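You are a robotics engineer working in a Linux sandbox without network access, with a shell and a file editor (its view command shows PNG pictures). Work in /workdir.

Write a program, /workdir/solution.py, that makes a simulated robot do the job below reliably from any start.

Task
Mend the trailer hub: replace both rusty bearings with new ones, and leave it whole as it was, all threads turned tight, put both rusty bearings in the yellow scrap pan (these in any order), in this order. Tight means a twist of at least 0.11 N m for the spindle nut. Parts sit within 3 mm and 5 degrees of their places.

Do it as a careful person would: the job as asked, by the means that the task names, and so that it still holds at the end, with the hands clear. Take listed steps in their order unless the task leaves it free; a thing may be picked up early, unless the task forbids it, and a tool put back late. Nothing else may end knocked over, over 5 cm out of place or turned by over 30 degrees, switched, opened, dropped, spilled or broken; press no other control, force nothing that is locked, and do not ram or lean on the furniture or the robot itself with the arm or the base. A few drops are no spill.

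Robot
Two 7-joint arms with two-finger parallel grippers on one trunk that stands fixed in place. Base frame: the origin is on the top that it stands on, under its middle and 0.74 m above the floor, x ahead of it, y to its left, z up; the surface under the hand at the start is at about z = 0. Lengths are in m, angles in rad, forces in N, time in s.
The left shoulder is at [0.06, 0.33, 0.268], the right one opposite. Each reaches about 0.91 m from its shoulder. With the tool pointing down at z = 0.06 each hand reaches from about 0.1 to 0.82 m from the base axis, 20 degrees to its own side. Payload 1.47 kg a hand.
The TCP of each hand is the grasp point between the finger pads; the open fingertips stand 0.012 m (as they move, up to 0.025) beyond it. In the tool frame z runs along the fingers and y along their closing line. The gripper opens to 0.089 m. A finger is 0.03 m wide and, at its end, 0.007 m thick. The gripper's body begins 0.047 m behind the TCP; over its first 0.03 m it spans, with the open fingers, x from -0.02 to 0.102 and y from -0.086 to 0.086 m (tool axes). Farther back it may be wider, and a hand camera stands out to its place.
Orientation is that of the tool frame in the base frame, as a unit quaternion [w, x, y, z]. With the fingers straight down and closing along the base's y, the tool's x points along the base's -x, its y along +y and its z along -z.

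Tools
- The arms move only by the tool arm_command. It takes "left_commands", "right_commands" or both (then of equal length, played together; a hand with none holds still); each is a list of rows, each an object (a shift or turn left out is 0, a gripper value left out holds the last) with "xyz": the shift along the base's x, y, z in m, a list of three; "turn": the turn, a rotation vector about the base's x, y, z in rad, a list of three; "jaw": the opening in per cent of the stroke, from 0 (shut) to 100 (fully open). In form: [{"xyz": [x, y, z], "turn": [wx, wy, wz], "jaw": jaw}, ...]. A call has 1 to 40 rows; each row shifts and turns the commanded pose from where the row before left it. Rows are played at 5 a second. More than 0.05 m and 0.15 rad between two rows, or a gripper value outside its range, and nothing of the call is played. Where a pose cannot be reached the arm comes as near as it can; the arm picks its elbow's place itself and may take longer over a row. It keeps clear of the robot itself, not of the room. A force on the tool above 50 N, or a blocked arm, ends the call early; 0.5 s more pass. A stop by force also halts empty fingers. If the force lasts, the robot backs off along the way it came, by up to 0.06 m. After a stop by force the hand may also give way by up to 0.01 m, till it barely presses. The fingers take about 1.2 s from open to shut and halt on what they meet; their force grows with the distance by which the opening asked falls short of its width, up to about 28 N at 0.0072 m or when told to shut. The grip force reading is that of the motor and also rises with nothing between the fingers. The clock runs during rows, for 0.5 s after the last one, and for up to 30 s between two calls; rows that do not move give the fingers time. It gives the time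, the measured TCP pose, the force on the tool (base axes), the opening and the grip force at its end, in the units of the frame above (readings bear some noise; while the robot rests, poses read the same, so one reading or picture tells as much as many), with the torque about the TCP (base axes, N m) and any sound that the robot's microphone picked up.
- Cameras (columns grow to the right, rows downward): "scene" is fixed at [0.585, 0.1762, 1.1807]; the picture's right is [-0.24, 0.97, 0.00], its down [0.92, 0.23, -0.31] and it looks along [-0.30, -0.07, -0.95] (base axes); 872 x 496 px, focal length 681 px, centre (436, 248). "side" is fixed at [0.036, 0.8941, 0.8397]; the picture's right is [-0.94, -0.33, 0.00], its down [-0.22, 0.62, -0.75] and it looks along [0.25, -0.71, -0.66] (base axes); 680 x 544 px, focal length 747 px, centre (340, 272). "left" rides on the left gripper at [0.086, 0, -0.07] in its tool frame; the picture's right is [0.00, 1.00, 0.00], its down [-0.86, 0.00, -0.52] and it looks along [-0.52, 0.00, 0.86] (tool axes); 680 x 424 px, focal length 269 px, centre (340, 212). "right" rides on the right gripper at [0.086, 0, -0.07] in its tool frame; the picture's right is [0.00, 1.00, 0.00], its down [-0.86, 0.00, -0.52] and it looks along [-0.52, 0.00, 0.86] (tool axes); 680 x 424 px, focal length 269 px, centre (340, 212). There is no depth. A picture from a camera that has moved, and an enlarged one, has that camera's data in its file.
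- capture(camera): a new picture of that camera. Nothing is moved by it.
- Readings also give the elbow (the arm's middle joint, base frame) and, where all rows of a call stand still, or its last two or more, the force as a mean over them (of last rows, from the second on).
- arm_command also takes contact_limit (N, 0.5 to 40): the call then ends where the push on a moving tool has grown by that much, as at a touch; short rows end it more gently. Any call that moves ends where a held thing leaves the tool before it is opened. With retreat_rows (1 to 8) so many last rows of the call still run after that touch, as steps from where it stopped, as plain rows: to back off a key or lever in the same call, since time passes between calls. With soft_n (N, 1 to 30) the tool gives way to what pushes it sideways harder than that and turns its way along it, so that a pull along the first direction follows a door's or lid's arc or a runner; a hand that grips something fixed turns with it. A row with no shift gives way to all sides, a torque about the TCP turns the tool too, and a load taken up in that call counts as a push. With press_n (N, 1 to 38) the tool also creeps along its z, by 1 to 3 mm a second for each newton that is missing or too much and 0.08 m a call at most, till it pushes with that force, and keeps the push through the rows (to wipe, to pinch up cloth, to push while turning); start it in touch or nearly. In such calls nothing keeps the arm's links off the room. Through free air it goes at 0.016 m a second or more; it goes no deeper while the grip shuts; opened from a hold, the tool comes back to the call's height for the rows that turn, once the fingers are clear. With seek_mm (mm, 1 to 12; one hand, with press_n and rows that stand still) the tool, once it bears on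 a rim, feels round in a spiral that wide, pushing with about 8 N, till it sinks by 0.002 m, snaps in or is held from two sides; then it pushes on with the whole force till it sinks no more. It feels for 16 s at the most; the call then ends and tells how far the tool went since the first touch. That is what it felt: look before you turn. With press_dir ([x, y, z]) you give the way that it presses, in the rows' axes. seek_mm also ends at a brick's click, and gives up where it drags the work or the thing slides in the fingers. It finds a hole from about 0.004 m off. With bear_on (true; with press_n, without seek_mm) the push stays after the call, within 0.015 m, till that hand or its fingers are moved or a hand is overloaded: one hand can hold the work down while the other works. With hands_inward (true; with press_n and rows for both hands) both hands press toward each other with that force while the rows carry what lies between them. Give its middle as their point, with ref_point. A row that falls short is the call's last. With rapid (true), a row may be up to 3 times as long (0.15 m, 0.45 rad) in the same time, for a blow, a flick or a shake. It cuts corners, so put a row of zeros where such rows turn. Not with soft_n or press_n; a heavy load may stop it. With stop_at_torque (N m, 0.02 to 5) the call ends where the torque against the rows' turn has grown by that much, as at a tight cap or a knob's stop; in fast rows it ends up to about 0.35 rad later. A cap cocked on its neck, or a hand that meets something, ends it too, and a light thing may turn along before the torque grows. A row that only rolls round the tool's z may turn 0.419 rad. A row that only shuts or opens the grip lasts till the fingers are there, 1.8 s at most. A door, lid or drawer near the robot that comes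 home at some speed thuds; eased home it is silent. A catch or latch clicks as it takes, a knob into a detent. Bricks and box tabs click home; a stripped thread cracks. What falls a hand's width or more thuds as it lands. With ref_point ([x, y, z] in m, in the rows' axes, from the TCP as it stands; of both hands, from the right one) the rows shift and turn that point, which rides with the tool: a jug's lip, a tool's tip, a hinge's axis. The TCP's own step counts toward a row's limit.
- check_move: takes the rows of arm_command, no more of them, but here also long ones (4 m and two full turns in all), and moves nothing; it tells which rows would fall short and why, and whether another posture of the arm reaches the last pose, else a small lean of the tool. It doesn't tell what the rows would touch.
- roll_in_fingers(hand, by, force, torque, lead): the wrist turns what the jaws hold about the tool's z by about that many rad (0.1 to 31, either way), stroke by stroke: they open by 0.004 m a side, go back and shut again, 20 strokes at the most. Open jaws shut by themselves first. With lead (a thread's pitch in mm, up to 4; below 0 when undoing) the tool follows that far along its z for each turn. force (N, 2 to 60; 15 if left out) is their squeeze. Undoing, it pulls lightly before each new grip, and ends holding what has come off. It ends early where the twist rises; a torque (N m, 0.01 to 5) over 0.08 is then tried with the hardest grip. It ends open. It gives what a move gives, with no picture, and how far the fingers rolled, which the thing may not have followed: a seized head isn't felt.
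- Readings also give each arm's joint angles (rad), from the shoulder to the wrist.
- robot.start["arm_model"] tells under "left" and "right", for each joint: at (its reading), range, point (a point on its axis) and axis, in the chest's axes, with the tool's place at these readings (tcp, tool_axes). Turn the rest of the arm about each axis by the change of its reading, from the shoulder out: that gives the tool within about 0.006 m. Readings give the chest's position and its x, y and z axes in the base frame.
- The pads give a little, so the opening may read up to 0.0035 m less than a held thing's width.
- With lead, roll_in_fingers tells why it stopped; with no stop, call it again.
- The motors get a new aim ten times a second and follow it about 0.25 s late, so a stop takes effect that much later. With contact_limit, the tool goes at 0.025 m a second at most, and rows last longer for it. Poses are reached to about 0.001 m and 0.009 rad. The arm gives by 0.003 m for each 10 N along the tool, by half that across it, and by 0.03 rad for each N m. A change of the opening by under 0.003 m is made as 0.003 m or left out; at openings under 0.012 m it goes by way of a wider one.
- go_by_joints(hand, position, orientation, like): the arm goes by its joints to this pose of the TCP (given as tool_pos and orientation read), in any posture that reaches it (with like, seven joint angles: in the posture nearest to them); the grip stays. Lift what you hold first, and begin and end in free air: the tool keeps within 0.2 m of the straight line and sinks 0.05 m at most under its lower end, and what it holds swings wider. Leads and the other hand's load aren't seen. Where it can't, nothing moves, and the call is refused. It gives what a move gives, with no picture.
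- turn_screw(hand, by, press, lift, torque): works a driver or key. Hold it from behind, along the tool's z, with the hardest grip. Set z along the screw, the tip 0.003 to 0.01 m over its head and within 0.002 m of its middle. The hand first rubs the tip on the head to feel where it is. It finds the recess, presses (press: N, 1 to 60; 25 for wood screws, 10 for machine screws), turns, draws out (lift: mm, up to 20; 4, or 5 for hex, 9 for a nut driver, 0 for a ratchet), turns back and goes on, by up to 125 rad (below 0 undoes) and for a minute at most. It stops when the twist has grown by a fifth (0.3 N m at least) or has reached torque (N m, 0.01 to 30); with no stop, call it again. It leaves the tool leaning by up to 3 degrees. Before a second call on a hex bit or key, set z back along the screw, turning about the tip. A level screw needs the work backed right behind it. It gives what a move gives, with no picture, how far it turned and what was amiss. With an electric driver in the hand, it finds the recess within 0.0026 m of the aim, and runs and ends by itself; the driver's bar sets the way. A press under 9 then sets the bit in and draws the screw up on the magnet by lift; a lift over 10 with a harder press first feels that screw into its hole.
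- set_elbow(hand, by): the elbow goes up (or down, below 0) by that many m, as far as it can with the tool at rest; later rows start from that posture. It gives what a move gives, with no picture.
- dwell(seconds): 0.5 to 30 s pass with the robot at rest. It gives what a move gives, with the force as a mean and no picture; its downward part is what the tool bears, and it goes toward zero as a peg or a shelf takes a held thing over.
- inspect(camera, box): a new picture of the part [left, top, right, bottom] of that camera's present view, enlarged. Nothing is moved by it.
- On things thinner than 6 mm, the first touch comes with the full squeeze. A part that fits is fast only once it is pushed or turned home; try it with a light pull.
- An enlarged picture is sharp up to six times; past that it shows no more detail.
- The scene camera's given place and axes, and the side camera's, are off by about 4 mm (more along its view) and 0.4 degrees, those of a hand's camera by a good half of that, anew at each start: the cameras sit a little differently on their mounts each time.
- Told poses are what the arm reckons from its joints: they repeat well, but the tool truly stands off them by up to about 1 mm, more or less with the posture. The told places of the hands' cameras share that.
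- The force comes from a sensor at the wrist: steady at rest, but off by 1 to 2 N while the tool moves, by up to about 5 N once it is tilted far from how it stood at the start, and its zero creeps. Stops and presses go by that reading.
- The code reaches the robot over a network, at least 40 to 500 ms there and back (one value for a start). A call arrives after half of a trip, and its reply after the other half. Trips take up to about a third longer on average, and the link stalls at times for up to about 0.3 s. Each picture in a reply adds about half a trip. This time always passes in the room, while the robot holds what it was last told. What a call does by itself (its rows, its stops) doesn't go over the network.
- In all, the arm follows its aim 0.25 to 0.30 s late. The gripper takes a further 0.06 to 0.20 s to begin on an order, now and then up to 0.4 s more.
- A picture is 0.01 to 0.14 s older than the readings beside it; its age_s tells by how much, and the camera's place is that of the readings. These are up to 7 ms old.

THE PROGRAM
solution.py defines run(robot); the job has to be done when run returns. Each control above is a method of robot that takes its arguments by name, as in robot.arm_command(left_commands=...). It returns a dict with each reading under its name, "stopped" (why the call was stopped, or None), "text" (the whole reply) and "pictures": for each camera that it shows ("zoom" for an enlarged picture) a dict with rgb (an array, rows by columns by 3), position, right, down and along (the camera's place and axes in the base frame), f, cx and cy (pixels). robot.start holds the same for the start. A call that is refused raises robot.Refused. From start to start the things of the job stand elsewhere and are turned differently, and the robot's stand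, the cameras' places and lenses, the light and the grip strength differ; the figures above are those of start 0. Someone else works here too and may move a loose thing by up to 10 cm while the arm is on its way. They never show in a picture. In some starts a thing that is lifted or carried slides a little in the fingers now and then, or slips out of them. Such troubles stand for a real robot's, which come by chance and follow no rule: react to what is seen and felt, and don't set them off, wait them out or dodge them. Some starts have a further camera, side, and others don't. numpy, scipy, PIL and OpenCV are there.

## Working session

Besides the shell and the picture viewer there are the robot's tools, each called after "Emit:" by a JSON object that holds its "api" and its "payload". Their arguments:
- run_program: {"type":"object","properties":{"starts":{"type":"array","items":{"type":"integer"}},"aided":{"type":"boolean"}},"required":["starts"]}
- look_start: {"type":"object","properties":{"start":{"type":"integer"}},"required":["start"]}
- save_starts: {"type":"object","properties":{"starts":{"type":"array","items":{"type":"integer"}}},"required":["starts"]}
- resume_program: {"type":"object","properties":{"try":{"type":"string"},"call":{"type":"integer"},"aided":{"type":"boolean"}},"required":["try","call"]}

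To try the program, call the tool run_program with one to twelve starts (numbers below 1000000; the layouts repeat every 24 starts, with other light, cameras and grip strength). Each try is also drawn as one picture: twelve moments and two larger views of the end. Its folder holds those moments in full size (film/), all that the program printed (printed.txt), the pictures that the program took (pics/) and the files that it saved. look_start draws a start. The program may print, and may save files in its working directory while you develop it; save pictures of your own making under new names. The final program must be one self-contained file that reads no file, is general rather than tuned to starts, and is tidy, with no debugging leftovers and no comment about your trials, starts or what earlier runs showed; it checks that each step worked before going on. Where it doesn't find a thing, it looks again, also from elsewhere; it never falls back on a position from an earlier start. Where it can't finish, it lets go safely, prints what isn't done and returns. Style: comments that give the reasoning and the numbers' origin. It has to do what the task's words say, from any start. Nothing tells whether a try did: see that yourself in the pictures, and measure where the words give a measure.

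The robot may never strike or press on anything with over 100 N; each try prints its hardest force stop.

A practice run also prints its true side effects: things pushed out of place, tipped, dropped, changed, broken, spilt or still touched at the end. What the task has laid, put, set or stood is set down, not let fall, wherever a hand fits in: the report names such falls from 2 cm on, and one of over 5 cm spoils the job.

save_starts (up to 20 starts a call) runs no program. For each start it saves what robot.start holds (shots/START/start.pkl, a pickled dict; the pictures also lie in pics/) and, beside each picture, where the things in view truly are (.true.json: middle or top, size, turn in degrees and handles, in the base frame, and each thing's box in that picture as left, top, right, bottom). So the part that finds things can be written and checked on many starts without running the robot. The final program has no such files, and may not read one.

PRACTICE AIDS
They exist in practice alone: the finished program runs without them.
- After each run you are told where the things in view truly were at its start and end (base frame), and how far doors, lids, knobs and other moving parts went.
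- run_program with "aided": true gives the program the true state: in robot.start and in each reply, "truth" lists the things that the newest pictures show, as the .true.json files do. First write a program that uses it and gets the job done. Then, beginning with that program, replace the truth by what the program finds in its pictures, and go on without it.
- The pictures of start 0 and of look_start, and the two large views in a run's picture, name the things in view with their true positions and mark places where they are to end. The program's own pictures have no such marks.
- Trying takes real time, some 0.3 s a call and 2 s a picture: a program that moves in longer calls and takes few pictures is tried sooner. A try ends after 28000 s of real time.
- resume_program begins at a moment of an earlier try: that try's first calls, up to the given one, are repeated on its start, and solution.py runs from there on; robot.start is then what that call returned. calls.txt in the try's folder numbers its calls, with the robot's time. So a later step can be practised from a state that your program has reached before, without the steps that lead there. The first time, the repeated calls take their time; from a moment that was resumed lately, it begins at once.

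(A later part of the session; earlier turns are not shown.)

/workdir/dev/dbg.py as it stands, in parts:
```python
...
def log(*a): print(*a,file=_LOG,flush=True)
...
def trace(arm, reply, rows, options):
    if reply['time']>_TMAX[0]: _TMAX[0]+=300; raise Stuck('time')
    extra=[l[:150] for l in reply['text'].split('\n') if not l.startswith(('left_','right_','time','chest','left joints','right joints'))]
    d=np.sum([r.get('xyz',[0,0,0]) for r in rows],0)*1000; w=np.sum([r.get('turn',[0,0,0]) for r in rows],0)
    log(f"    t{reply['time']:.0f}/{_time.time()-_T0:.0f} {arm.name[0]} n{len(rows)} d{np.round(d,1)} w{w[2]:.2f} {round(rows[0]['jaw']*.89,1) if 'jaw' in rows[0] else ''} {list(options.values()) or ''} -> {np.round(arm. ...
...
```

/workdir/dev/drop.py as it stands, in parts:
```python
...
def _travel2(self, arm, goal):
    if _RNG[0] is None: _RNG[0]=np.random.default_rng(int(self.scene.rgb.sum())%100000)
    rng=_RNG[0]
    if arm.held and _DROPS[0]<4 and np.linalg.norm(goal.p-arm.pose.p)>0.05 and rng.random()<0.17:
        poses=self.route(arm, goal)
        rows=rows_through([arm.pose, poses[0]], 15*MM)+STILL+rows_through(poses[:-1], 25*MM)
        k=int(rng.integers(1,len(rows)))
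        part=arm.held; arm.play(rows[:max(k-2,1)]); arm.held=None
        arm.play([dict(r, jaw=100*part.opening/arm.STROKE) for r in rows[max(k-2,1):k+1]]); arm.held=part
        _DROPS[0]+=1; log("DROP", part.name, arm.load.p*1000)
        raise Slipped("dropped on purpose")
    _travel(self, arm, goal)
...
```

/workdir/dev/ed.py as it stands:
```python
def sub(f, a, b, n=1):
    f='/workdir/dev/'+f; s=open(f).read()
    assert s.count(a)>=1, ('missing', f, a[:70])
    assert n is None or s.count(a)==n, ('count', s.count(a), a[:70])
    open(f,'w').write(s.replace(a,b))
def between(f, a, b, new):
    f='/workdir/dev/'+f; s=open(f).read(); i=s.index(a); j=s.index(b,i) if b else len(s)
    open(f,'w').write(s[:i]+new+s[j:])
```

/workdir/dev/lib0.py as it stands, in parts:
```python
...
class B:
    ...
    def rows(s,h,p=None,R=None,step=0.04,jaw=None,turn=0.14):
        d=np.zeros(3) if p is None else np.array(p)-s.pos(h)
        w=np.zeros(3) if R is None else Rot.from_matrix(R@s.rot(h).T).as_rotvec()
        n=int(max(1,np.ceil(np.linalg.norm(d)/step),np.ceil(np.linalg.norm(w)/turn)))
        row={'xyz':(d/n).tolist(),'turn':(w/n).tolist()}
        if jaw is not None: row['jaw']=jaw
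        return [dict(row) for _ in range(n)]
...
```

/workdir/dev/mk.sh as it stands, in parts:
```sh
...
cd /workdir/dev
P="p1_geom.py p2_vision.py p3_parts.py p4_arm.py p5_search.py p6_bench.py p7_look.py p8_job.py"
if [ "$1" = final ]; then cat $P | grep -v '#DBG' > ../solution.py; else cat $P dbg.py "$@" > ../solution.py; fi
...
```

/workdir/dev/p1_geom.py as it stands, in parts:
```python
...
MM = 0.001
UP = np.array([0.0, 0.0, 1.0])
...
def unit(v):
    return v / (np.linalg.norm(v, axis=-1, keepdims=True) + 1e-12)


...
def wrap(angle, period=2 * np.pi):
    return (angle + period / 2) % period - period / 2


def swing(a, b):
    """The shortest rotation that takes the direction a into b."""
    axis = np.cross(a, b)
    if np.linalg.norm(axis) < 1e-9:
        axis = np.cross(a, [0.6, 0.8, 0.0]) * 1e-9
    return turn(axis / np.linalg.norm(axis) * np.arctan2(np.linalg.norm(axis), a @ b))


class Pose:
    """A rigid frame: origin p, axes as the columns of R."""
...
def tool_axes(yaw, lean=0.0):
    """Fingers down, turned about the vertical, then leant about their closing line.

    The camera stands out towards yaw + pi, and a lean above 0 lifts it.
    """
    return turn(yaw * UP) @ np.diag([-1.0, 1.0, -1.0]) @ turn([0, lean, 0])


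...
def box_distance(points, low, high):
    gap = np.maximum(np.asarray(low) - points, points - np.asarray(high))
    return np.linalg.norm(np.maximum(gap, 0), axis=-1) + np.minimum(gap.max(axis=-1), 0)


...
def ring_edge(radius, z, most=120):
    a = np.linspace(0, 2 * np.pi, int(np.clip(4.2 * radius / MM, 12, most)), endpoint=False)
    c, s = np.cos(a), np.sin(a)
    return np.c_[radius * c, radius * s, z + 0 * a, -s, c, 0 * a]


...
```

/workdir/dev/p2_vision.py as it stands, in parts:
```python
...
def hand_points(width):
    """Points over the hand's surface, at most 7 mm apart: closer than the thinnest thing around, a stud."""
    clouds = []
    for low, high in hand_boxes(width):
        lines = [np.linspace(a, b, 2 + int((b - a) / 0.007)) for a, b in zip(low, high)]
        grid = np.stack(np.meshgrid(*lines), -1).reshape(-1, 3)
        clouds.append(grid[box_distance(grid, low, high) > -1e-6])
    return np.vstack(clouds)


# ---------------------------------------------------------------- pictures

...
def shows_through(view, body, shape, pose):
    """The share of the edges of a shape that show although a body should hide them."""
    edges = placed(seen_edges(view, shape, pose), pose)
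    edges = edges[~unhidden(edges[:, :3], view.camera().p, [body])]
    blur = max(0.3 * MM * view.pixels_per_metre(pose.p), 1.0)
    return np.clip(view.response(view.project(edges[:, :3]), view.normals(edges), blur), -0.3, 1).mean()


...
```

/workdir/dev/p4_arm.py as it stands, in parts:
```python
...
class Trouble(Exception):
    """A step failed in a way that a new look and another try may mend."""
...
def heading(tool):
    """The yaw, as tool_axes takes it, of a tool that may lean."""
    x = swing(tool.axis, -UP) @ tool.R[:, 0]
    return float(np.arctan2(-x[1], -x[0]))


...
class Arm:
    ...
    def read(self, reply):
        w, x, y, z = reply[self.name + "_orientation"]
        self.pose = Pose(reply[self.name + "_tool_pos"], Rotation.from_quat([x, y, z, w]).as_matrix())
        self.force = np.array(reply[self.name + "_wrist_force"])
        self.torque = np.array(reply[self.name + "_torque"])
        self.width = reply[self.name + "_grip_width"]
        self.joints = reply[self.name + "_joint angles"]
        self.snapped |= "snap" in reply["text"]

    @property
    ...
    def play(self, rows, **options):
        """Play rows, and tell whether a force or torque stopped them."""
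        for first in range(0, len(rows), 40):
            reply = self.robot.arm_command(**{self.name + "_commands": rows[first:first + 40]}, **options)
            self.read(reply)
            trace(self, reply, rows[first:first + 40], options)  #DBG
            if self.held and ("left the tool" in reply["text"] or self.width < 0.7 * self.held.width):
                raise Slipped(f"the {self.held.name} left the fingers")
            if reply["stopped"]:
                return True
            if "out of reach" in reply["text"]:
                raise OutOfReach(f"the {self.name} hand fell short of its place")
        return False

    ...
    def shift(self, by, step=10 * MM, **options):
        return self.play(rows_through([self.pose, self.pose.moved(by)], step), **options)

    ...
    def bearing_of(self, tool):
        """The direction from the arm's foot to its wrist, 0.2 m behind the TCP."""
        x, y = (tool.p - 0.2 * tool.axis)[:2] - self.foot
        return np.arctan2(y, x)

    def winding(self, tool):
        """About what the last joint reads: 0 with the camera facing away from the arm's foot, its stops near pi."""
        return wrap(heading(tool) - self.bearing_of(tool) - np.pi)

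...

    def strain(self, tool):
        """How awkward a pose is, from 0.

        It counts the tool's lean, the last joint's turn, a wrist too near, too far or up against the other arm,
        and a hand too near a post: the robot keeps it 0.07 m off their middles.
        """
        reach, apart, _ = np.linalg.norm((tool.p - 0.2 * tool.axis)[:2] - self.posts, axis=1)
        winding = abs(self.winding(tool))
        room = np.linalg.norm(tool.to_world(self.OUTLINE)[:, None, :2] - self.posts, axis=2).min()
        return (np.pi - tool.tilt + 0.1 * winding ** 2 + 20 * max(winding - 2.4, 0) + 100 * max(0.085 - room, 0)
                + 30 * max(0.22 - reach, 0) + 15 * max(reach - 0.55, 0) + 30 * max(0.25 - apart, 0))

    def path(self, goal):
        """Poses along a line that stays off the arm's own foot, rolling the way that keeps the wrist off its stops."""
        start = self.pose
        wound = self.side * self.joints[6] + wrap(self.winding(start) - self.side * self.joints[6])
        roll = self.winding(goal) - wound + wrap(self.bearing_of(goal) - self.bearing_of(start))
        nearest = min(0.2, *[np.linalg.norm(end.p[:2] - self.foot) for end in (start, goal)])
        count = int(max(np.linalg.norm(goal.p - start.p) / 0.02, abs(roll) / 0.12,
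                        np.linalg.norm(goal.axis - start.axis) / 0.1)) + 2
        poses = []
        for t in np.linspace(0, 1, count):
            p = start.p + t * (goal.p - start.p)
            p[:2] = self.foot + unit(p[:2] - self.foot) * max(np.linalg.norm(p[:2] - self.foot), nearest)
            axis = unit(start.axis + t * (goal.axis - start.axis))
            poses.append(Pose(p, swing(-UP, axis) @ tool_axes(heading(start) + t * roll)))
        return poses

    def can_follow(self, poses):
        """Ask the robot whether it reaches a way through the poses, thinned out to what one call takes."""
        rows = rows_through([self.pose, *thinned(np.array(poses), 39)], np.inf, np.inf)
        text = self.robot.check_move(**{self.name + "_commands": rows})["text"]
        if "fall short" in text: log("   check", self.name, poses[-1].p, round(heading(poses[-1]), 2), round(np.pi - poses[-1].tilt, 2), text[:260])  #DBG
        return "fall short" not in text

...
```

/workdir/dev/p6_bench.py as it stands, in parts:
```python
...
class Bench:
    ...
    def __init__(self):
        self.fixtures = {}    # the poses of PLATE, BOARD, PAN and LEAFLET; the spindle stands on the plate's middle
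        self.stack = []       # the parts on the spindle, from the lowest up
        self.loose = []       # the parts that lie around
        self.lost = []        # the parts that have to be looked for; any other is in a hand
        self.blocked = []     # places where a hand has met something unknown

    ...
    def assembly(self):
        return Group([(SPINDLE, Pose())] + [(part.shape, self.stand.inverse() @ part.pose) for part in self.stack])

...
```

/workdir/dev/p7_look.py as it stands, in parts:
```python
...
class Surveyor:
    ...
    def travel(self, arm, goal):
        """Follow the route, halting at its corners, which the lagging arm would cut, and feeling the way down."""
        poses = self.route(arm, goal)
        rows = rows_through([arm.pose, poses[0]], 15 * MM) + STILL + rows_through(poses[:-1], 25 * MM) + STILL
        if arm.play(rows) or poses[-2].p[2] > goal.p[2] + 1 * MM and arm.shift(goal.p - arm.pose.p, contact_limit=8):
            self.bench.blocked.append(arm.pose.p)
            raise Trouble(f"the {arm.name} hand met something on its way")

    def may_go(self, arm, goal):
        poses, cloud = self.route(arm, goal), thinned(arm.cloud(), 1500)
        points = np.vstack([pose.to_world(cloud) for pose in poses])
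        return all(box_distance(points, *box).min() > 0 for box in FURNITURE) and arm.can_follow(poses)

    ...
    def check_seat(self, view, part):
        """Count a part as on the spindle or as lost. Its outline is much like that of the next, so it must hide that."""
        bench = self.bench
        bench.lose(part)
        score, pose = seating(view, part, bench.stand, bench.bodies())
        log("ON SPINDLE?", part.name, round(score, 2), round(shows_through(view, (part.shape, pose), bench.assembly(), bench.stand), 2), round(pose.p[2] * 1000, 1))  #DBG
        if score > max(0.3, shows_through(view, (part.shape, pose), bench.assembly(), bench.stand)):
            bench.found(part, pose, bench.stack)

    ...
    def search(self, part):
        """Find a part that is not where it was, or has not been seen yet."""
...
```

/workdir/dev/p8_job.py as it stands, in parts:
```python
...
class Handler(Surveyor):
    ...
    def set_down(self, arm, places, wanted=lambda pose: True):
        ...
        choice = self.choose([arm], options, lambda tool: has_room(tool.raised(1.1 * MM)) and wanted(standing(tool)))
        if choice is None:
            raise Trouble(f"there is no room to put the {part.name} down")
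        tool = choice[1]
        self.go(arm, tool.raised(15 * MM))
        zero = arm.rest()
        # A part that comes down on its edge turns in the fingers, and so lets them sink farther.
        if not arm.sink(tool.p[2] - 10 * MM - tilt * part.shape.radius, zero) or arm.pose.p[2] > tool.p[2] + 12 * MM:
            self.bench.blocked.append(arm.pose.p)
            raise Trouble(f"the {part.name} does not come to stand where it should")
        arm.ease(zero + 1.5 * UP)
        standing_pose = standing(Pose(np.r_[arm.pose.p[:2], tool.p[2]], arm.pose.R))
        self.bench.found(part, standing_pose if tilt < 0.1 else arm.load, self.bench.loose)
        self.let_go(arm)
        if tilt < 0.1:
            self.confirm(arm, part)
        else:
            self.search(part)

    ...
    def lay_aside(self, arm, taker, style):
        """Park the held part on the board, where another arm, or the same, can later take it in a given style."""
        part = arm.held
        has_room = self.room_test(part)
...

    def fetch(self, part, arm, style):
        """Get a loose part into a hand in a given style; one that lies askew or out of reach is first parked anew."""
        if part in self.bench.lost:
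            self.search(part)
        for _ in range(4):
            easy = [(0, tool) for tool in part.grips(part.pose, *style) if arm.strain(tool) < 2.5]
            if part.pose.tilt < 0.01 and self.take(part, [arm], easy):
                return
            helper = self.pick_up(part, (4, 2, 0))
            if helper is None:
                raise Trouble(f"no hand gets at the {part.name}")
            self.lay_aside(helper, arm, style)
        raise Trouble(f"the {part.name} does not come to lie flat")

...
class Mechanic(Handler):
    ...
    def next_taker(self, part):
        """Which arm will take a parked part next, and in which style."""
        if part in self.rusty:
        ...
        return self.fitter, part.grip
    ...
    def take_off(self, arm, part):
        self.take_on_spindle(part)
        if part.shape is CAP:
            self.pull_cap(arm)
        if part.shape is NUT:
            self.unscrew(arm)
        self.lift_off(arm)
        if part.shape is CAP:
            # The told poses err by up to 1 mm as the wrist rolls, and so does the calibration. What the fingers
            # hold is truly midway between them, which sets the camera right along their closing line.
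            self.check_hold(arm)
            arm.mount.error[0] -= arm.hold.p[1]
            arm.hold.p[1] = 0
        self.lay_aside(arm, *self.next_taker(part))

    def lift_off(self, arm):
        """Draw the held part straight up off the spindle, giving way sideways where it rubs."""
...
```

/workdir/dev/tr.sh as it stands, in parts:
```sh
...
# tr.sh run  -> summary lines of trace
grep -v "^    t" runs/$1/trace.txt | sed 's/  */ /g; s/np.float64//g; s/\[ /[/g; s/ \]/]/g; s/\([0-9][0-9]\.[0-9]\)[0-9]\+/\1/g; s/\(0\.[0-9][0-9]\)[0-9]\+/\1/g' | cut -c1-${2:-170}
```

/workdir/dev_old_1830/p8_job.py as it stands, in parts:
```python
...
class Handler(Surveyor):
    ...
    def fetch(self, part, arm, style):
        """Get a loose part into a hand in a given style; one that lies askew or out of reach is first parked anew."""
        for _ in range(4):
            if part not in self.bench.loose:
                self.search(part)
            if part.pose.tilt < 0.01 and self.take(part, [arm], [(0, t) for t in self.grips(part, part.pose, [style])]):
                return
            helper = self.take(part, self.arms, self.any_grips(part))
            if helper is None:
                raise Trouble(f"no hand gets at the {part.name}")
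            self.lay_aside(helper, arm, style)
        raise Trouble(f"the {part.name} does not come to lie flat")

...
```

```bash
cd /workdir/dev && python3 - <<'EOF'
exec(open('/workdir/dev/ed.py').read())
sub('p7_look.py','''        if score > max(0.3, shows_through(view, (part.shape, pose), bench.assembly(), bench.stand)):''',
'''        if score > max(0.3, 3 * shows_through(view, (part.shape, pose), bench.assembly(), bench.stand)):''')
sub('p2_vision.py','''        clouds.append(grid[box_distance(grid, low, high) > -1e-6])
''','''        clouds.append(grid[box_distance(grid, low, high) > -1e-6])
    # The wrist joint, 0.11 m thick, lies 0.247 m behind the TCP and 0.076 m off its axis, to a side that the arm picks.
    for angle in np.linspace(0, np.pi, 12):
        clouds.append(ring_edge(0.076 + 0.055 * np.cos(angle), -0.247 + 0.055 * np.sin(angle), most=48)[:, :3])
''')
sub('p4_arm.py','''        self.joints = reply[self.name + "_joint angles"]
''','''        self.joints = reply[self.name + "_joint angles"]
        self.elbow = reply[self.name + "_elbow"]
''')
sub('p4_arm.py','''            if reply["stopped"]:
                return True
''','''            if reply["stopped"] and "blocked" in reply["stopped"]:
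                raise Trouble(f"the {self.name} arm is blocked")
            if reply["stopped"]:
                return True
''')
sub('p4_arm.py','''    def strain(self, tool):''','''    def lift_elbow(self, height):
        if self.elbow[2] < height - 0.03:
            self.read(self.robot.set_elbow(hand=self.name, by=height - self.elbow[2]))
            log("  ELBOW", self.name, self.pose.p, np.array(self.elbow), np.array(self.joints))  #DBG

    def strain(self, tool):''')
between('p4_arm.py','        """Poses along a line that stays off','    def can_follow','''        """Poses along a line on which TCP and wrist stay off the arm's foot, and the last joint off its stops."""
        start = self.pose
        wound = self.side * self.joints[6] + wrap(self.winding(start) - self.side * self.joints[6])
        roll = self.winding(goal) - wound + wrap(self.bearing_of(goal) - self.bearing_of(start))
        count = int(max(np.linalg.norm(goal.p - start.p) / 0.02, abs(roll) / 0.12,
                        np.linalg.norm(goal.axis - start.axis) / 0.1)) + 2
        poses = []
        for t in np.linspace(0, 1, count):
            axis = unit(start.axis + t * (goal.axis - start.axis))
            pose = Pose(start.p + t * (goal.p - start.p), swing(-UP, axis) @ tool_axes(heading(start) + t * roll))
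            for back, wanted in ((0, 0.2), (0.2, 0.24)):
                first, last, now = [(each.p - back * each.axis)[:2] - self.foot for each in (start, goal, pose)]
                least = np.minimum(np.linalg.norm([first, last], axis=1), wanted) @ [1 - t, t]
                pose.p[:2] += unit(now) * max(least - np.linalg.norm(now), 0)
            poses.append(pose)
        return poses

''')
between('p7_look.py','''        if arm.play(rows) or poses[-2]''','''    def may_go''','''        stopped = arm.play(rows)
        if not stopped and poses[-2].p[2] > goal.p[2] + 1 * MM:
            if goal.tilt < np.pi - 0.5 and goal.p[2] < 0.12:
                arm.lift_elbow(0.42)    # a leaning hand's forearm would else lie level, as low as the spindle's tip
            stopped = arm.shift(goal.p - arm.pose.p, contact_limit=8)
        if stopped:
            raise Trouble(f"the {arm.name} hand met something on its way")

''')
sub('p8_job.py','''            self.bench.blocked.append(arm.pose.p)
''','')
sub('p8_job.py','''            else:
                self.lay_aside(arm, *self.next_taker(part))
''','''            else:
                bench.blocked.append(arm.pose.p)
                self.lay_aside(arm, *self.next_taker(part))
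''')
sub('p6_bench.py','# places where a hand has met something unknown','# places where a step went wrong, and something unknown may lie')
sub('p8_job.py','''        if part in self.bench.lost:
            self.search(part)
        for _ in range(4):''','''        if part not in self.bench.loose:
            self.search(part)
        for _ in range(4):''')
sub('drop.py','''        arm.play([dict(r, jaw=100*part.opening/arm.STROKE) for r in rows[max(k-2,1):k+1]]); arm.held=part
''','''        with contextlib.suppress(Trouble): arm.play([dict(r, jaw=100*part.opening/arm.STROKE) for r in rows[max(k-2,1):k+1]])
        arm.held=part
''')
sub('dbg.py','''('left_','right_','time','chest',''','''('left_','right_','time','chest','hardest press','stops so far',''')
EOF
./mk.sh drop.py; grep -n "hand_points" p*.py; cd /tmp; python3 /tmp/t23.py 2>&1 | sed 's/np.float64//g' | cut -c1-200
```

```text
2052 /workdir/solution.py
p2_vision.py:30:def hand_points(width):
p4_arm.py:84:        return np.vstack([hand_points(self.width)] + carried)
p7_look.py:99:        relief, cloud, bodies = self.bench.relief(15 * MM), hand_points(Arm.STROKE), self.bench.bodies()
p8_job.py:28:        around, shut, wide = bench.relief(margin, part, *own), hand_points(part.width), hand_points(part.opening)
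p8_job.py:35:        return tool.moved(way / way[2] * (top + 8 * MM - tool.to_world(hand_points(part.opening))[:, 2].min()))
p8_job.py:40:            return part.shape.distance(part.pose.to_local(hand_points(width) @ tool.R.T + places[:, None])).min()
032_start52 spacer score 0.74 [398.8153 278.3716  26.9038] tilt 1.13 [-0.4993 -0.7521  0.4301] truth (array([0.399, 0.278, 0.028]), 65.0) t 8.1
  options 2186 t 0.5
  margin 4 0 t 0.6 []
  margin 2 2 t 0.4 [((3.58), 'tilt 0.48 side -0.46', 'res 0.26', 'bite 5.2'), ((4.67), 'tilt 0.48 side 0.46', 'res 0.66', 'bite 5.2')]
  margin 0 97 t 0.6 [((1.92), 'tilt 0.47 side -0.25', 'res 0.00', 'bite 6.7'), ((2.06), 'tilt 0.60 side -0.01', 'res 0.00', 'bite 8.0'), ((2.24), 'tilt 0.78 side 0.00', 'res 0.00', 'bite 9.2')]
032_start53 hub body score 0.47 [282.309   26.136   53.3347] tilt 2.20 [ 0.3643  0.7217 -0.5886] truth (array([0.281, 0.027, 0.053]), 126.0) t 31.9
  options 697 t 0.2
  margin 4 676 t 1.0 [((4.08), 'tilt 0.60 side 0.00', 'res 0.80', 'bite 11.4'), ((4.1), 'tilt 0.62 side -0.15', 'res 0.81', 'bite 11.3'), ((4.32), 'tilt 0.60 side 0.00', 'res 0.80', 'bite 8.6')]
  margin 2 688 t 0.7 [((4.08), 'tilt 0.60 side 0.00', 'res 0.80', 'bite 11.4'), ((4.1), 'tilt 0.62 side -0.15', 'res 0.81', 'bite 11.3'), ((4.32), 'tilt 0.60 side 0.00', 'res 0.80', 'bite 8.6')]
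  margin 0 695 t 0.9 [((4.08), 'tilt 0.60 side 0.00', 'res 0.80', 'bite 11.4'), ((4.1), 'tilt 0.62 side -0.15', 'res 0.81', 'bite 11.3'), ((4.32), 'tilt 0.60 side 0.00', 'res 0.80', 'bite 8.6')]
032_start71 spacer score 0.68 [341.4907 252.845   31.3936] tilt 1.56 [-0.9992 -0.0385  0.0118] truth (array([0.34 , 0.254, 0.031]), 90.0) t 7.9
  options 2196 t 0.3
  margin 4 92 t 0.5 [((2.36), 'tilt 0.00 side 0.00', 'res 0.78', 'bite 12.0'), ((2.36), 'tilt 0.00 side -0.00', 'res 0.78', 'bite 12.0'), ((2.6), 'tilt 0.00 side 0.00', 'res 0.78', 'bite 12.0')]
  margin 2 136 t 0.5 [((2.21), 'tilt 0.40 side 0.00', 'res 0.38', 'bite 9.0'), ((2.21), 'tilt 0.40 side -0.00', 'res 0.38', 'bite 9.0'), ((2.27), 'tilt 0.40 side 0.00', 'res 0.38', 'bite 6.2')]
  margin 0 162 t 0.7 [((1.79), 'tilt 0.40 side 0.00', 'res 0.38', 'bite 10.6'), ((1.79), 'tilt 0.40 side -0.00', 'res 0.38', 'bite 10.6'), ((2.03), 'tilt 0.40 side 0.00', 'res 0.38', 'bite 7.6')]
```

Emit:
{"api": "run_program", "payload": {"starts": [72,73,74,75,76,77,78,79,80,81,82,83], "aided": true}}

```text
start 72: the program ran to its end; ended at 2568 s after 1270 calls; force stops 0; side effects: none; picture: runs/034_start72/film.png
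truly, at the start (base frame, m): new blue bearing middle [0.226, 0.197, 0.026], turned -138.0 degrees; new blue bearing middle [0.308, -0.186, 0.024], turned 92.0 degrees; hub body middle [0.24, 0.35, 0.1], turned -90.0 degrees; dust cap middle [0.24, 0.35, 0.144], turned -90.0 degrees; yellow scrap pan inside top [0.54, -0.17, 0.004], turned -90.0 degrees; hub board middle [0.28, 0.1, 0.009], turned -90.0 degrees; hub leaflet middle [0.546, 0.212, 0.133], turned -100.0 degrees
truly, at the end (base frame, m): new blue bearing middle [0.239, 0.351, 0.076], turned 103.0 degrees; new blue bearing middle [0.239, 0.351, 0.128], turned 152.0 degrees; hub body middle [0.239, 0.351, 0.1], turned 1.0 degrees; thrust washer middle [0.239, 0.351, 0.14], turned -137.0 degrees; spindle nut middle [0.239, 0.351, 0.151], turned 158.0 degrees; dust cap middle [0.239, 0.351, 0.144], turned -78.0 degrees; rusty bearing middle [0.542, -0.199, 0.013], turned 135.0 degrees; rusty bearing middle [0.342, 0.118, 0.026], turned 75.0 degrees; yellow scrap pan inside top [0.54, -0.17, 0.004], turned -90.0 degrees
Trouble: dropped on purpose.
Trouble: dropped on purpose.
Trouble: dropped on purpose.
Trouble: dropped on purpose.
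Trouble: the spacer is not where it was.
Trouble: the rusty inner bearing left the fingers.
Trouble: there is no room to put the rusty outer bearing down.
Trouble: there is no room to put the rusty outer bearing down.
Trouble: there is no room to put the rusty outer bearing down.
Trouble: there is no room to put the rusty outer bearing down.
Trouble: there is no room to put the rusty outer bearing down.
Trouble: there is no room to put the rusty outer bearing down.
Giving up: there is no room to put the rusty outer bearing down.
Not done: putting the rusty outer bearing in the pan; a last look at the pan, with the hands drawn back

start 73: the program ran to its end; ended at 2033 s after 880 calls; force stops 0; side effects: none; picture: runs/034_start73/film.png
truly, at the start (base frame, m): new blue bearing middle [0.254, -0.175, 0.024], turned 45.0 degrees; new blue bearing middle [0.246, -0.062, 0.026], turned 108.0 degrees; hub body middle [0.24, 0.25, 0.1], turned -90.0 degrees; dust cap middle [0.24, 0.25, 0.144], turned -90.0 degrees; yellow scrap pan inside top [0.54, -0.27, 0.004], turned -90.0 degrees; hub leaflet middle [0.532, 0.238, 0.133], turned -82.0 degrees; axle stand middle [0.24, 0.25, 0.085], turned -90.0 degrees; hub board middle [0.28, 0.0, 0.009], turned -90.0 degrees
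truly, at the end (base frame, m): new blue bearing middle [0.238, 0.252, 0.128], turned 105.0 degrees; new blue bearing middle [0.239, 0.252, 0.076], turned 1.0 degrees; hub body middle [0.238, 0.252, 0.1], turned -89.0 degrees; thrust washer middle [0.239, 0.251, 0.14], turned -45.0 degrees; spindle nut middle [0.239, 0.251, 0.151], turned 126.0 degrees; dust cap middle [0.238, 0.252, 0.144], turned -107.0 degrees; rusty bearing middle [0.545, -0.239, 0.013], turned -30.0 degrees; rusty bearing middle [0.541, -0.3, 0.013], turned -136.0 degrees; yellow scrap pan inside top [0.54, -0.27, 0.004], turned -90.0 degrees
Trouble: dropped on purpose.
Trouble: the hub body is not where it was.
Trouble: dropped on purpose.
The hub is mended and both rusty bearings are in the pan.

start 74: the program ran to its end; ended at 1668 s after 757 calls; force stops 0; side effects: none; picture: runs/034_start74/film.png
truly, at the start (base frame, m): new blue bearing middle [0.328, -0.108, 0.026], turned -158.0 degrees; new blue bearing middle [0.208, -0.092, 0.026], turned 151.0 degrees; hub body middle [0.24, 0.25, 0.1], turned -90.0 degrees; dust cap middle [0.24, 0.25, 0.144], turned -90.0 degrees; yellow scrap pan inside top [0.54, -0.27, 0.004], turned -90.0 degrees; hub leaflet middle [0.544, 0.214, 0.133], turned -85.0 degrees; axle stand middle [0.24, 0.25, 0.085], turned -90.0 degrees; hub board middle [0.28, 0.0, 0.009], turned -90.0 degrees
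truly, at the end (base frame, m): new blue bearing middle [0.24, 0.251, 0.128], turned -114.0 degrees; new blue bearing middle [0.24, 0.25, 0.076], turned 106.0 degrees; brass spacer middle [0.24, 0.25, 0.102], turned -90.0 degrees; hub body middle [0.24, 0.25, 0.1], turned -88.0 degrees; thrust washer middle [0.275, 0.088, 0.02], turned -21.0 degrees; spindle nut middle [0.321, -0.023, 0.025], turned 52.0 degrees; dust cap middle [0.319, 0.068, 0.042], turned -88.0 degrees; rusty bearing middle [0.34, -0.183, 0.024], turned -60.0 degrees; rusty bearing middle [0.26, -0.183, 0.024], turned -90.0 degrees; yellow scrap pan inside top [0.54, -0.27, 0.004], turned -90.0 degrees
Trouble: dropped on purpose.
Trouble: it found no way there; nothing moved.
Trouble: dropped on purpose.
Trouble: the hub body left the fingers.
Trouble: dropped on purpose.
Trouble: the washer is not where it was.
Trouble: the washer is not where it was.
Trouble: the washer is not where it was.
Trouble: the washer is not where it was.
Trouble: the washer is not where it was.
Giving up: the washer is not where it was.
Not done: fitting the washer; fitting the spindle nut; fitting the dust cap; putting the rusty inner bearing in the pan; putting the rusty outer bearing in the pan; a last look at the pan, with the hands drawn back

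start 75: the program ran to its end; ended at 2148 s after 1055 calls; force stops 0; side effects: none; picture: runs/034_start75/film.png
truly, at the start (base frame, m): new blue bearing middle [0.301, -0.25, 0.019], turned 41.0 degrees; new blue bearing middle [0.236, 0.12, 0.026], turned 89.0 degrees; hub body middle [0.24, 0.35, 0.1], turned -90.0 degrees; dust cap middle [0.24, 0.35, 0.144], turned -90.0 degrees; yellow scrap pan inside top [0.54, -0.17, 0.004], turned -90.0 degrees
truly, at the end (base frame, m): new blue bearing middle [0.241, 0.351, 0.128], turned -106.0 degrees; new blue bearing middle [0.241, 0.351, 0.076], turned 117.0 degrees; hub body middle [0.241, 0.351, 0.1], turned -2.0 degrees; thrust washer middle [0.241, 0.351, 0.14], turned -37.0 degrees; spindle nut middle [0.242, 0.351, 0.15], turned 136.0 degrees; dust cap middle [0.241, 0.351, 0.144], turned -44.0 degrees; rusty bearing middle [0.539, -0.138, 0.013], turned 176.0 degrees; rusty bearing middle [0.539, -0.198, 0.013], turned -90.0 degrees; yellow scrap pan inside top [0.54, -0.17, 0.004], turned -90.0 degrees
Trouble: the spindle nut left the fingers.
Trouble: dropped on purpose.
Trouble: dropped on purpose.
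Trouble: dropped on purpose.
Trouble: the hub body left the fingers.
The hub is mended and both rusty bearings are in the pan.

start 76: the program ran to its end; ended at 3282 s after 1323 calls; force stops 0; side effects: none; picture: runs/034_start76/film.png
truly, at the start (base frame, m): new blue bearing middle [0.324, -0.109, 0.026], turned 103.0 degrees; new blue bearing middle [0.16, -0.278, 0.018], turned 17.0 degrees; hub body middle [0.24, 0.25, 0.1], turned -90.0 degrees; dust cap middle [0.24, 0.25, 0.144], turned -90.0 degrees; yellow scrap pan inside top [0.54, -0.27, 0.004], turned -90.0 degrees; axle stand middle [0.24, 0.25, 0.085], turned -90.0 degrees; hub leaflet middle [0.514, 0.078, 0.133], turned -88.0 degrees; hub board middle [0.28, 0.0, 0.009], turned -90.0 degrees
truly, at the end (base frame, m): new blue bearing middle [0.241, 0.25, 0.076], turned -139.0 degrees; new blue bearing middle [0.241, 0.251, 0.128], turned 68.0 degrees; hub body middle [0.241, 0.251, 0.1], turned -4.0 degrees; thrust washer middle [0.241, 0.251, 0.14], turned -71.0 degrees; spindle nut middle [0.24, 0.25, 0.15], turned 165.0 degrees; dust cap middle [0.241, 0.251, 0.144], turned -69.0 degrees; rusty bearing middle [0.542, -0.299, 0.013], turned -45.0 degrees; rusty bearing middle [0.34, 0.019, 0.026], turned 165.0 degrees; yellow scrap pan inside top [0.54, -0.27, 0.004], turned -90.0 degrees
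Trouble: dropped on purpose.
Trouble: dropped on purpose.
Trouble: the new outer bearing is not where it was.
Trouble: the new outer bearing is not where it was.
Trouble: the new outer bearing is not where it was.
Trouble: dropped on purpose.
Trouble: dropped on purpose.
Trouble: there is no room to put the rusty outer bearing down.
Trouble: there is no room to put the rusty outer bearing down.
Trouble: there is no room to put the rusty outer bearing down.
Trouble: there is no room to put the rusty outer bearing down.
Trouble: there is no room to put the rusty outer bearing down.
Trouble: there is no room to put the rusty outer bearing down.
Giving up: there is no room to put the rusty outer bearing down.
Not done: putting the rusty outer bearing in the pan; a last look at the pan, with the hands drawn back

start 77: the program ran to its end; ended at 2172 s after 1080 calls; force stops 0; side effects: none; picture: runs/034_start77/film.png
truly, at the start (base frame, m): new blue bearing middle [0.162, -0.064, 0.02], turned 101.0 degrees; new blue bearing middle [0.259, -0.083, 0.026], turned 110.0 degrees; hub body middle [0.24, 0.25, 0.1], turned -90.0 degrees; dust cap middle [0.24, 0.25, 0.144], turned -90.0 degrees; yellow scrap pan inside top [0.54, -0.27, 0.004], turned -90.0 degrees; axle stand middle [0.24, 0.25, 0.085], turned -90.0 degrees; hub leaflet middle [0.548, 0.173, 0.133], turned -103.0 degrees; hub board middle [0.28, 0.0, 0.009], turned -90.0 degrees
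truly, at the end (base frame, m): new blue bearing middle [0.239, 0.251, 0.128], turned 145.0 degrees; new blue bearing middle [0.24, 0.251, 0.076], turned -72.0 degrees; hub body middle [0.24, 0.251, 0.1], turned -91.0 degrees; thrust washer middle [0.24, 0.251, 0.14], turned -98.0 degrees; spindle nut middle [0.24, 0.251, 0.15], turned -120.0 degrees; dust cap middle [0.239, 0.251, 0.144], turned -59.0 degrees; rusty bearing middle [0.54, -0.24, 0.013], turned -15.0 degrees; rusty bearing middle [0.541, -0.299, 0.013], turned -90.0 degrees; yellow scrap pan inside top [0.54, -0.27, 0.004], turned -90.0 degrees
Trouble: dropped on purpose.
Trouble: dropped on purpose.
Trouble: dropped on purpose.
Trouble: the spindle nut is not where it was.
The hub is mended and both rusty bearings are in the pan.

start 78: the program ran to its end; ended at 2230 s after 1008 calls; force stops 0; side effects: none; picture: runs/034_start78/film.png
truly, at the start (base frame, m): new blue bearing middle [0.187, -0.325, 0.024], turned 75.0 degrees; new blue bearing middle [0.316, -0.216, 0.024], turned -128.0 degrees; hub body middle [0.24, 0.25, 0.1], turned -90.0 degrees; dust cap middle [0.24, 0.25, 0.144], turned -90.0 degrees; yellow scrap pan inside top [0.54, -0.27, 0.004], turned -90.0 degrees; hub board middle [0.28, 0.0, 0.009], turned -90.0 degrees; yellow scrap pan middle [0.54, -0.27, 0.014], turned -90.0 degrees; hub leaflet middle [0.551, 0.205, 0.133], turned -97.0 degrees; axle stand middle [0.24, 0.25, 0.085], turned -90.0 degrees
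truly, at the end (base frame, m): new blue bearing middle [0.242, 0.249, 0.076], turned 57.0 degrees; new blue bearing middle [0.242, 0.25, 0.128], turned -104.0 degrees; hub body middle [0.242, 0.25, 0.1], turned -92.0 degrees; thrust washer middle [0.242, 0.25, 0.14], turned -143.0 degrees; spindle nut middle [0.242, 0.249, 0.15], turned 54.0 degrees; dust cap middle [0.242, 0.25, 0.144], turned -71.0 degrees; rusty bearing middle [0.54, -0.238, 0.013], turned -14.0 degrees; rusty bearing middle [0.54, -0.299, 0.013], turned 144.0 degrees; yellow scrap pan inside top [0.54, -0.27, 0.004], turned -90.0 degrees
Trouble: dropped on purpose.
Trouble: dropped on purpose.
Trouble: dropped on purpose.
Trouble: dropped on purpose.
The hub is mended and both rusty bearings are in the pan.

start 79: the program ran to its end; ended at 1809 s after 946 calls; force stops 0; side effects: none; picture: runs/034_start79/film.png
truly, at the start (base frame, m): new blue bearing middle [0.336, -0.123, 0.026], turned 90.0 degrees; new blue bearing middle [0.202, -0.168, 0.024], turned 27.0 degrees; hub body middle [0.24, 0.25, 0.1], turned -90.0 degrees; dust cap middle [0.24, 0.25, 0.144], turned -90.0 degrees; yellow scrap pan inside top [0.54, -0.27, 0.004], turned -90.0 degrees; hub leaflet middle [0.517, 0.186, 0.133], turned -86.0 degrees; axle stand middle [0.24, 0.25, 0.085], turned -90.0 degrees
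truly, at the end (base frame, m): new blue bearing middle [0.24, 0.25, 0.128], turned 120.0 degrees; new blue bearing middle [0.24, 0.25, 0.076], turned -3.0 degrees; hub body middle [0.241, 0.25, 0.1], turned 89.0 degrees; thrust washer middle [0.239, 0.25, 0.14], turned -40.0 degrees; spindle nut middle [0.24, 0.25, 0.15], turned -130.0 degrees; dust cap middle [0.241, 0.25, 0.144], turned -87.0 degrees; rusty bearing middle [0.542, -0.24, 0.013], turned -30.0 degrees; rusty bearing middle [0.541, -0.3, 0.013], turned -86.0 degrees; yellow scrap pan inside top [0.54, -0.27, 0.004], turned -90.0 degrees
Trouble: dropped on purpose.
Trouble: dropped on purpose.
Trouble: the dust cap left the fingers.
The hub is mended and both rusty bearings are in the pan.

start 80: the program ran to its end; ended at 2537 s after 1253 calls; force stops 0; side effects: none; picture: runs/034_start80/film.png
truly, at the start (base frame, m): new blue bearing middle [0.201, -0.05, 0.026], turned -3.0 degrees; new blue bearing middle [0.331, -0.243, 0.024], turned 123.0 degrees; hub body middle [0.24, 0.25, 0.1], turned -90.0 degrees; dust cap middle [0.24, 0.25, 0.144], turned -90.0 degrees; yellow scrap pan inside top [0.54, -0.27, 0.004], turned -90.0 degrees; axle stand middle [0.24, 0.25, 0.085], turned -90.0 degrees; hub leaflet middle [0.539, 0.103, 0.133], turned -91.0 degrees; hub board middle [0.28, 0.0, 0.009], turned -90.0 degrees
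truly, at the end (base frame, m): new blue bearing middle [0.242, 0.249, 0.076], turned -33.0 degrees; new blue bearing middle [0.242, 0.25, 0.128], turned 147.0 degrees; hub body middle [0.242, 0.249, 0.1], turned 178.0 degrees; thrust washer middle [0.242, 0.25, 0.14], turned -63.0 degrees; spindle nut middle [0.242, 0.249, 0.15], turned -64.0 degrees; dust cap middle [0.242, 0.249, 0.144], turned -60.0 degrees; rusty bearing middle [0.541, -0.299, 0.013], turned -45.0 degrees; rusty bearing middle [0.341, 0.019, 0.026], turned -180.0 degrees; yellow scrap pan inside top [0.54, -0.27, 0.004], turned -90.0 degrees
Trouble: dropped on purpose.
Trouble: dropped on purpose.
Trouble: dropped on purpose.
Trouble: dropped on purpose.
Trouble: there is no room to put the rusty outer bearing down.
Trouble: there is no room to put the rusty outer bearing down.
Trouble: there is no room to put the rusty outer bearing down.
Trouble: there is no room to put the rusty outer bearing down.
Trouble: there is no room to put the rusty outer bearing down.
Trouble: there is no room to put the rusty outer bearing down.
Giving up: there is no room to put the rusty outer bearing down.
Not done: putting the rusty outer bearing in the pan; a last look at the pan, with the hands drawn back

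start 81: the program ran to its end; ended at 2253 s after 1068 calls; force stops 0; side effects: none; picture: runs/034_start81/film.png
truly, at the start (base frame, m): new blue bearing middle [0.207, 0.043, 0.026], turned 165.0 degrees; new blue bearing middle [0.223, -0.068, 0.026], turned 66.0 degrees; hub body middle [0.24, 0.3, 0.1], turned -90.0 degrees; dust cap middle [0.24, 0.3, 0.144], turned -90.0 degrees; yellow scrap pan inside top [0.54, -0.22, 0.004], turned -90.0 degrees; hub leaflet middle [0.514, 0.261, 0.133], turned -89.0 degrees; axle stand middle [0.24, 0.3, 0.085], turned -90.0 degrees; hub board middle [0.28, 0.05, 0.009], turned -90.0 degrees
truly, at the end (base frame, m): new blue bearing middle [0.239, 0.3, 0.128], turned 127.0 degrees; hub body middle [0.238, 0.3, 0.1], turned -91.0 degrees; thrust washer middle [0.239, 0.299, 0.14], turned -63.0 degrees; spindle nut middle [0.239, 0.3, 0.15], turned 9.0 degrees; dust cap middle [0.238, 0.3, 0.144], turned -60.0 degrees; rusty bearing middle [0.541, -0.19, 0.013], turned 150.0 degrees; rusty bearing middle [0.542, -0.25, 0.013], turned -90.0 degrees; yellow scrap pan inside top [0.54, -0.22, 0.004], turned -90.0 degrees
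Trouble: the washer left the fingers.
Trouble: the hub body left the fingers.
Trouble: the spacer is not where it was.
Trouble: the spacer left the fingers.
Trouble: the spacer left the fingers.
Trouble: dropped on purpose.
The hub is mended and both rusty bearings are in the pan.

start 82: the program ran to its end; ended at 2161 s after 1047 calls; force stops 0; side effects: none; picture: runs/034_start82/film.png
truly, at the start (base frame, m): new blue bearing middle [0.305, -0.317, 0.024], turned 161.0 degrees; new blue bearing middle [0.333, -0.143, 0.026], turned 137.0 degrees; hub body middle [0.24, 0.25, 0.1], turned -90.0 degrees; dust cap middle [0.24, 0.25, 0.144], turned -90.0 degrees; yellow scrap pan inside top [0.54, -0.27, 0.004], turned -90.0 degrees; hub board middle [0.28, 0.0, 0.009], turned -90.0 degrees; hub leaflet middle [0.513, 0.175, 0.133], turned -90.0 degrees; yellow scrap pan middle [0.54, -0.27, 0.014], turned -90.0 degrees; axle stand middle [0.24, 0.25, 0.085], turned -90.0 degrees
truly, at the end (base frame, m): new blue bearing middle [0.24, 0.251, 0.128], turned -163.0 degrees; new blue bearing middle [0.241, 0.25, 0.076], turned 90.0 degrees; hub body middle [0.24, 0.251, 0.1], turned -91.0 degrees; thrust washer middle [0.241, 0.251, 0.14], turned -80.0 degrees; spindle nut middle [0.241, 0.25, 0.15], turned -57.0 degrees; dust cap middle [0.24, 0.251, 0.144], turned -44.0 degrees; rusty bearing middle [0.54, -0.239, 0.013], turned -45.0 degrees; rusty bearing middle [0.539, -0.298, 0.013], turned -70.0 degrees; yellow scrap pan inside top [0.54, -0.27, 0.004], turned -90.0 degrees
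Trouble: dropped on purpose.
Trouble: dropped on purpose.
Trouble: the new outer bearing left the fingers.
Trouble: the rusty outer bearing left the fingers.
The hub is mended and both rusty bearings are in the pan.

start 83: the program ran to its end; ended at 2359 s after 1040 calls; force stops 0; side effects: none; picture: runs/034_start83/film.png
truly, at the start (base frame, m): new blue bearing middle [0.254, -0.128, 0.026], turned -29.0 degrees; new blue bearing middle [0.16, -0.234, 0.019], turned 76.0 degrees; hub body middle [0.24, 0.25, 0.1], turned -90.0 degrees; dust cap middle [0.24, 0.25, 0.144], turned -90.0 degrees; yellow scrap pan inside top [0.54, -0.27, 0.004], turned -90.0 degrees; axle stand middle [0.24, 0.25, 0.085], turned -90.0 degrees; hub leaflet middle [0.559, 0.22, 0.133], turned -97.0 degrees; hub board middle [0.28, 0.0, 0.009], turned -90.0 degrees
truly, at the end (base frame, m): new blue bearing middle [0.241, 0.25, 0.128], turned -163.0 degrees; hub body middle [0.242, 0.25, 0.1], turned -91.0 degrees; thrust washer middle [0.241, 0.249, 0.14], turned -141.0 degrees; spindle nut middle [0.241, 0.25, 0.151], turned 11.0 degrees; dust cap middle [0.242, 0.25, 0.144], turned -60.0 degrees; rusty bearing middle [0.545, -0.239, 0.013], turned -29.0 degrees; rusty bearing middle [0.545, -0.3, 0.013], turned -68.0 degrees; yellow scrap pan inside top [0.54, -0.27, 0.004], turned -90.0 degrees
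Trouble: dropped on purpose.
Trouble: dropped on purpose.
Trouble: dropped on purpose.
Trouble: dropped on purpose.
The hub is mended and both rusty bearings are in the pan.
```

```bash
cd /workdir; ls; ls dev; wc -l dev/p*.py; cat dev/tr.sh; ls -d */ | head -50
```

```text
dev
dev_old_1449
dev_old_1830
dev_old_2030
dev_old_2045
pics
runs
shots
solution.py
start0
bundle.py
dbg.py
drop.py
e1.py
e10.py
e11.py
e12.py
e13.py
e14.py
e2.py
e3.py
e4.py
e5.py
e6.py
e7.py
e8.py
e9.py
ed.py
lib0.py
mk.sh
mont.py
p1_geom.py
p2_vision.py
p3_parts.py
p4_arm.py
p5_search.py
p6_bench.py
p7_look.py
p8_job.py
pics_at.sh
pp.sh
replay.py
t1.py
t10.py
t11.py
t12.py
t2.py
t3.py
t4.py
t5.py
t6.py
t7.py
t8.py
t9.py
tools.py
tr.sh
   237 dev/p1_geom.py
   307 dev/p2_vision.py
    32 dev/p3_parts.py
   238 dev/p4_arm.py
   162 dev/p5_search.py
   164 dev/p6_bench.py
   331 dev/p7_look.py
   533 dev/p8_job.py
  2004 total
#!/bin/bash
# tr.sh run  -> summary lines of trace
grep -v "^    t" runs/$1/trace.txt | sed 's/  */ /g; s/np.float64//g; s/\[ /[/g; s/ \]/]/g; s/\([0-9][0-9]\.[0-9]\)[0-9]\+/\1/g; s/\(0\.[0-9][0-9]\)[0-9]\+/\1/g' | cut -c1-${2:-170}
dev/
dev_old_1449/
dev_old_1830/
dev_old_2030/
dev_old_2045/
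pics/
runs/
shots/
start0/
```

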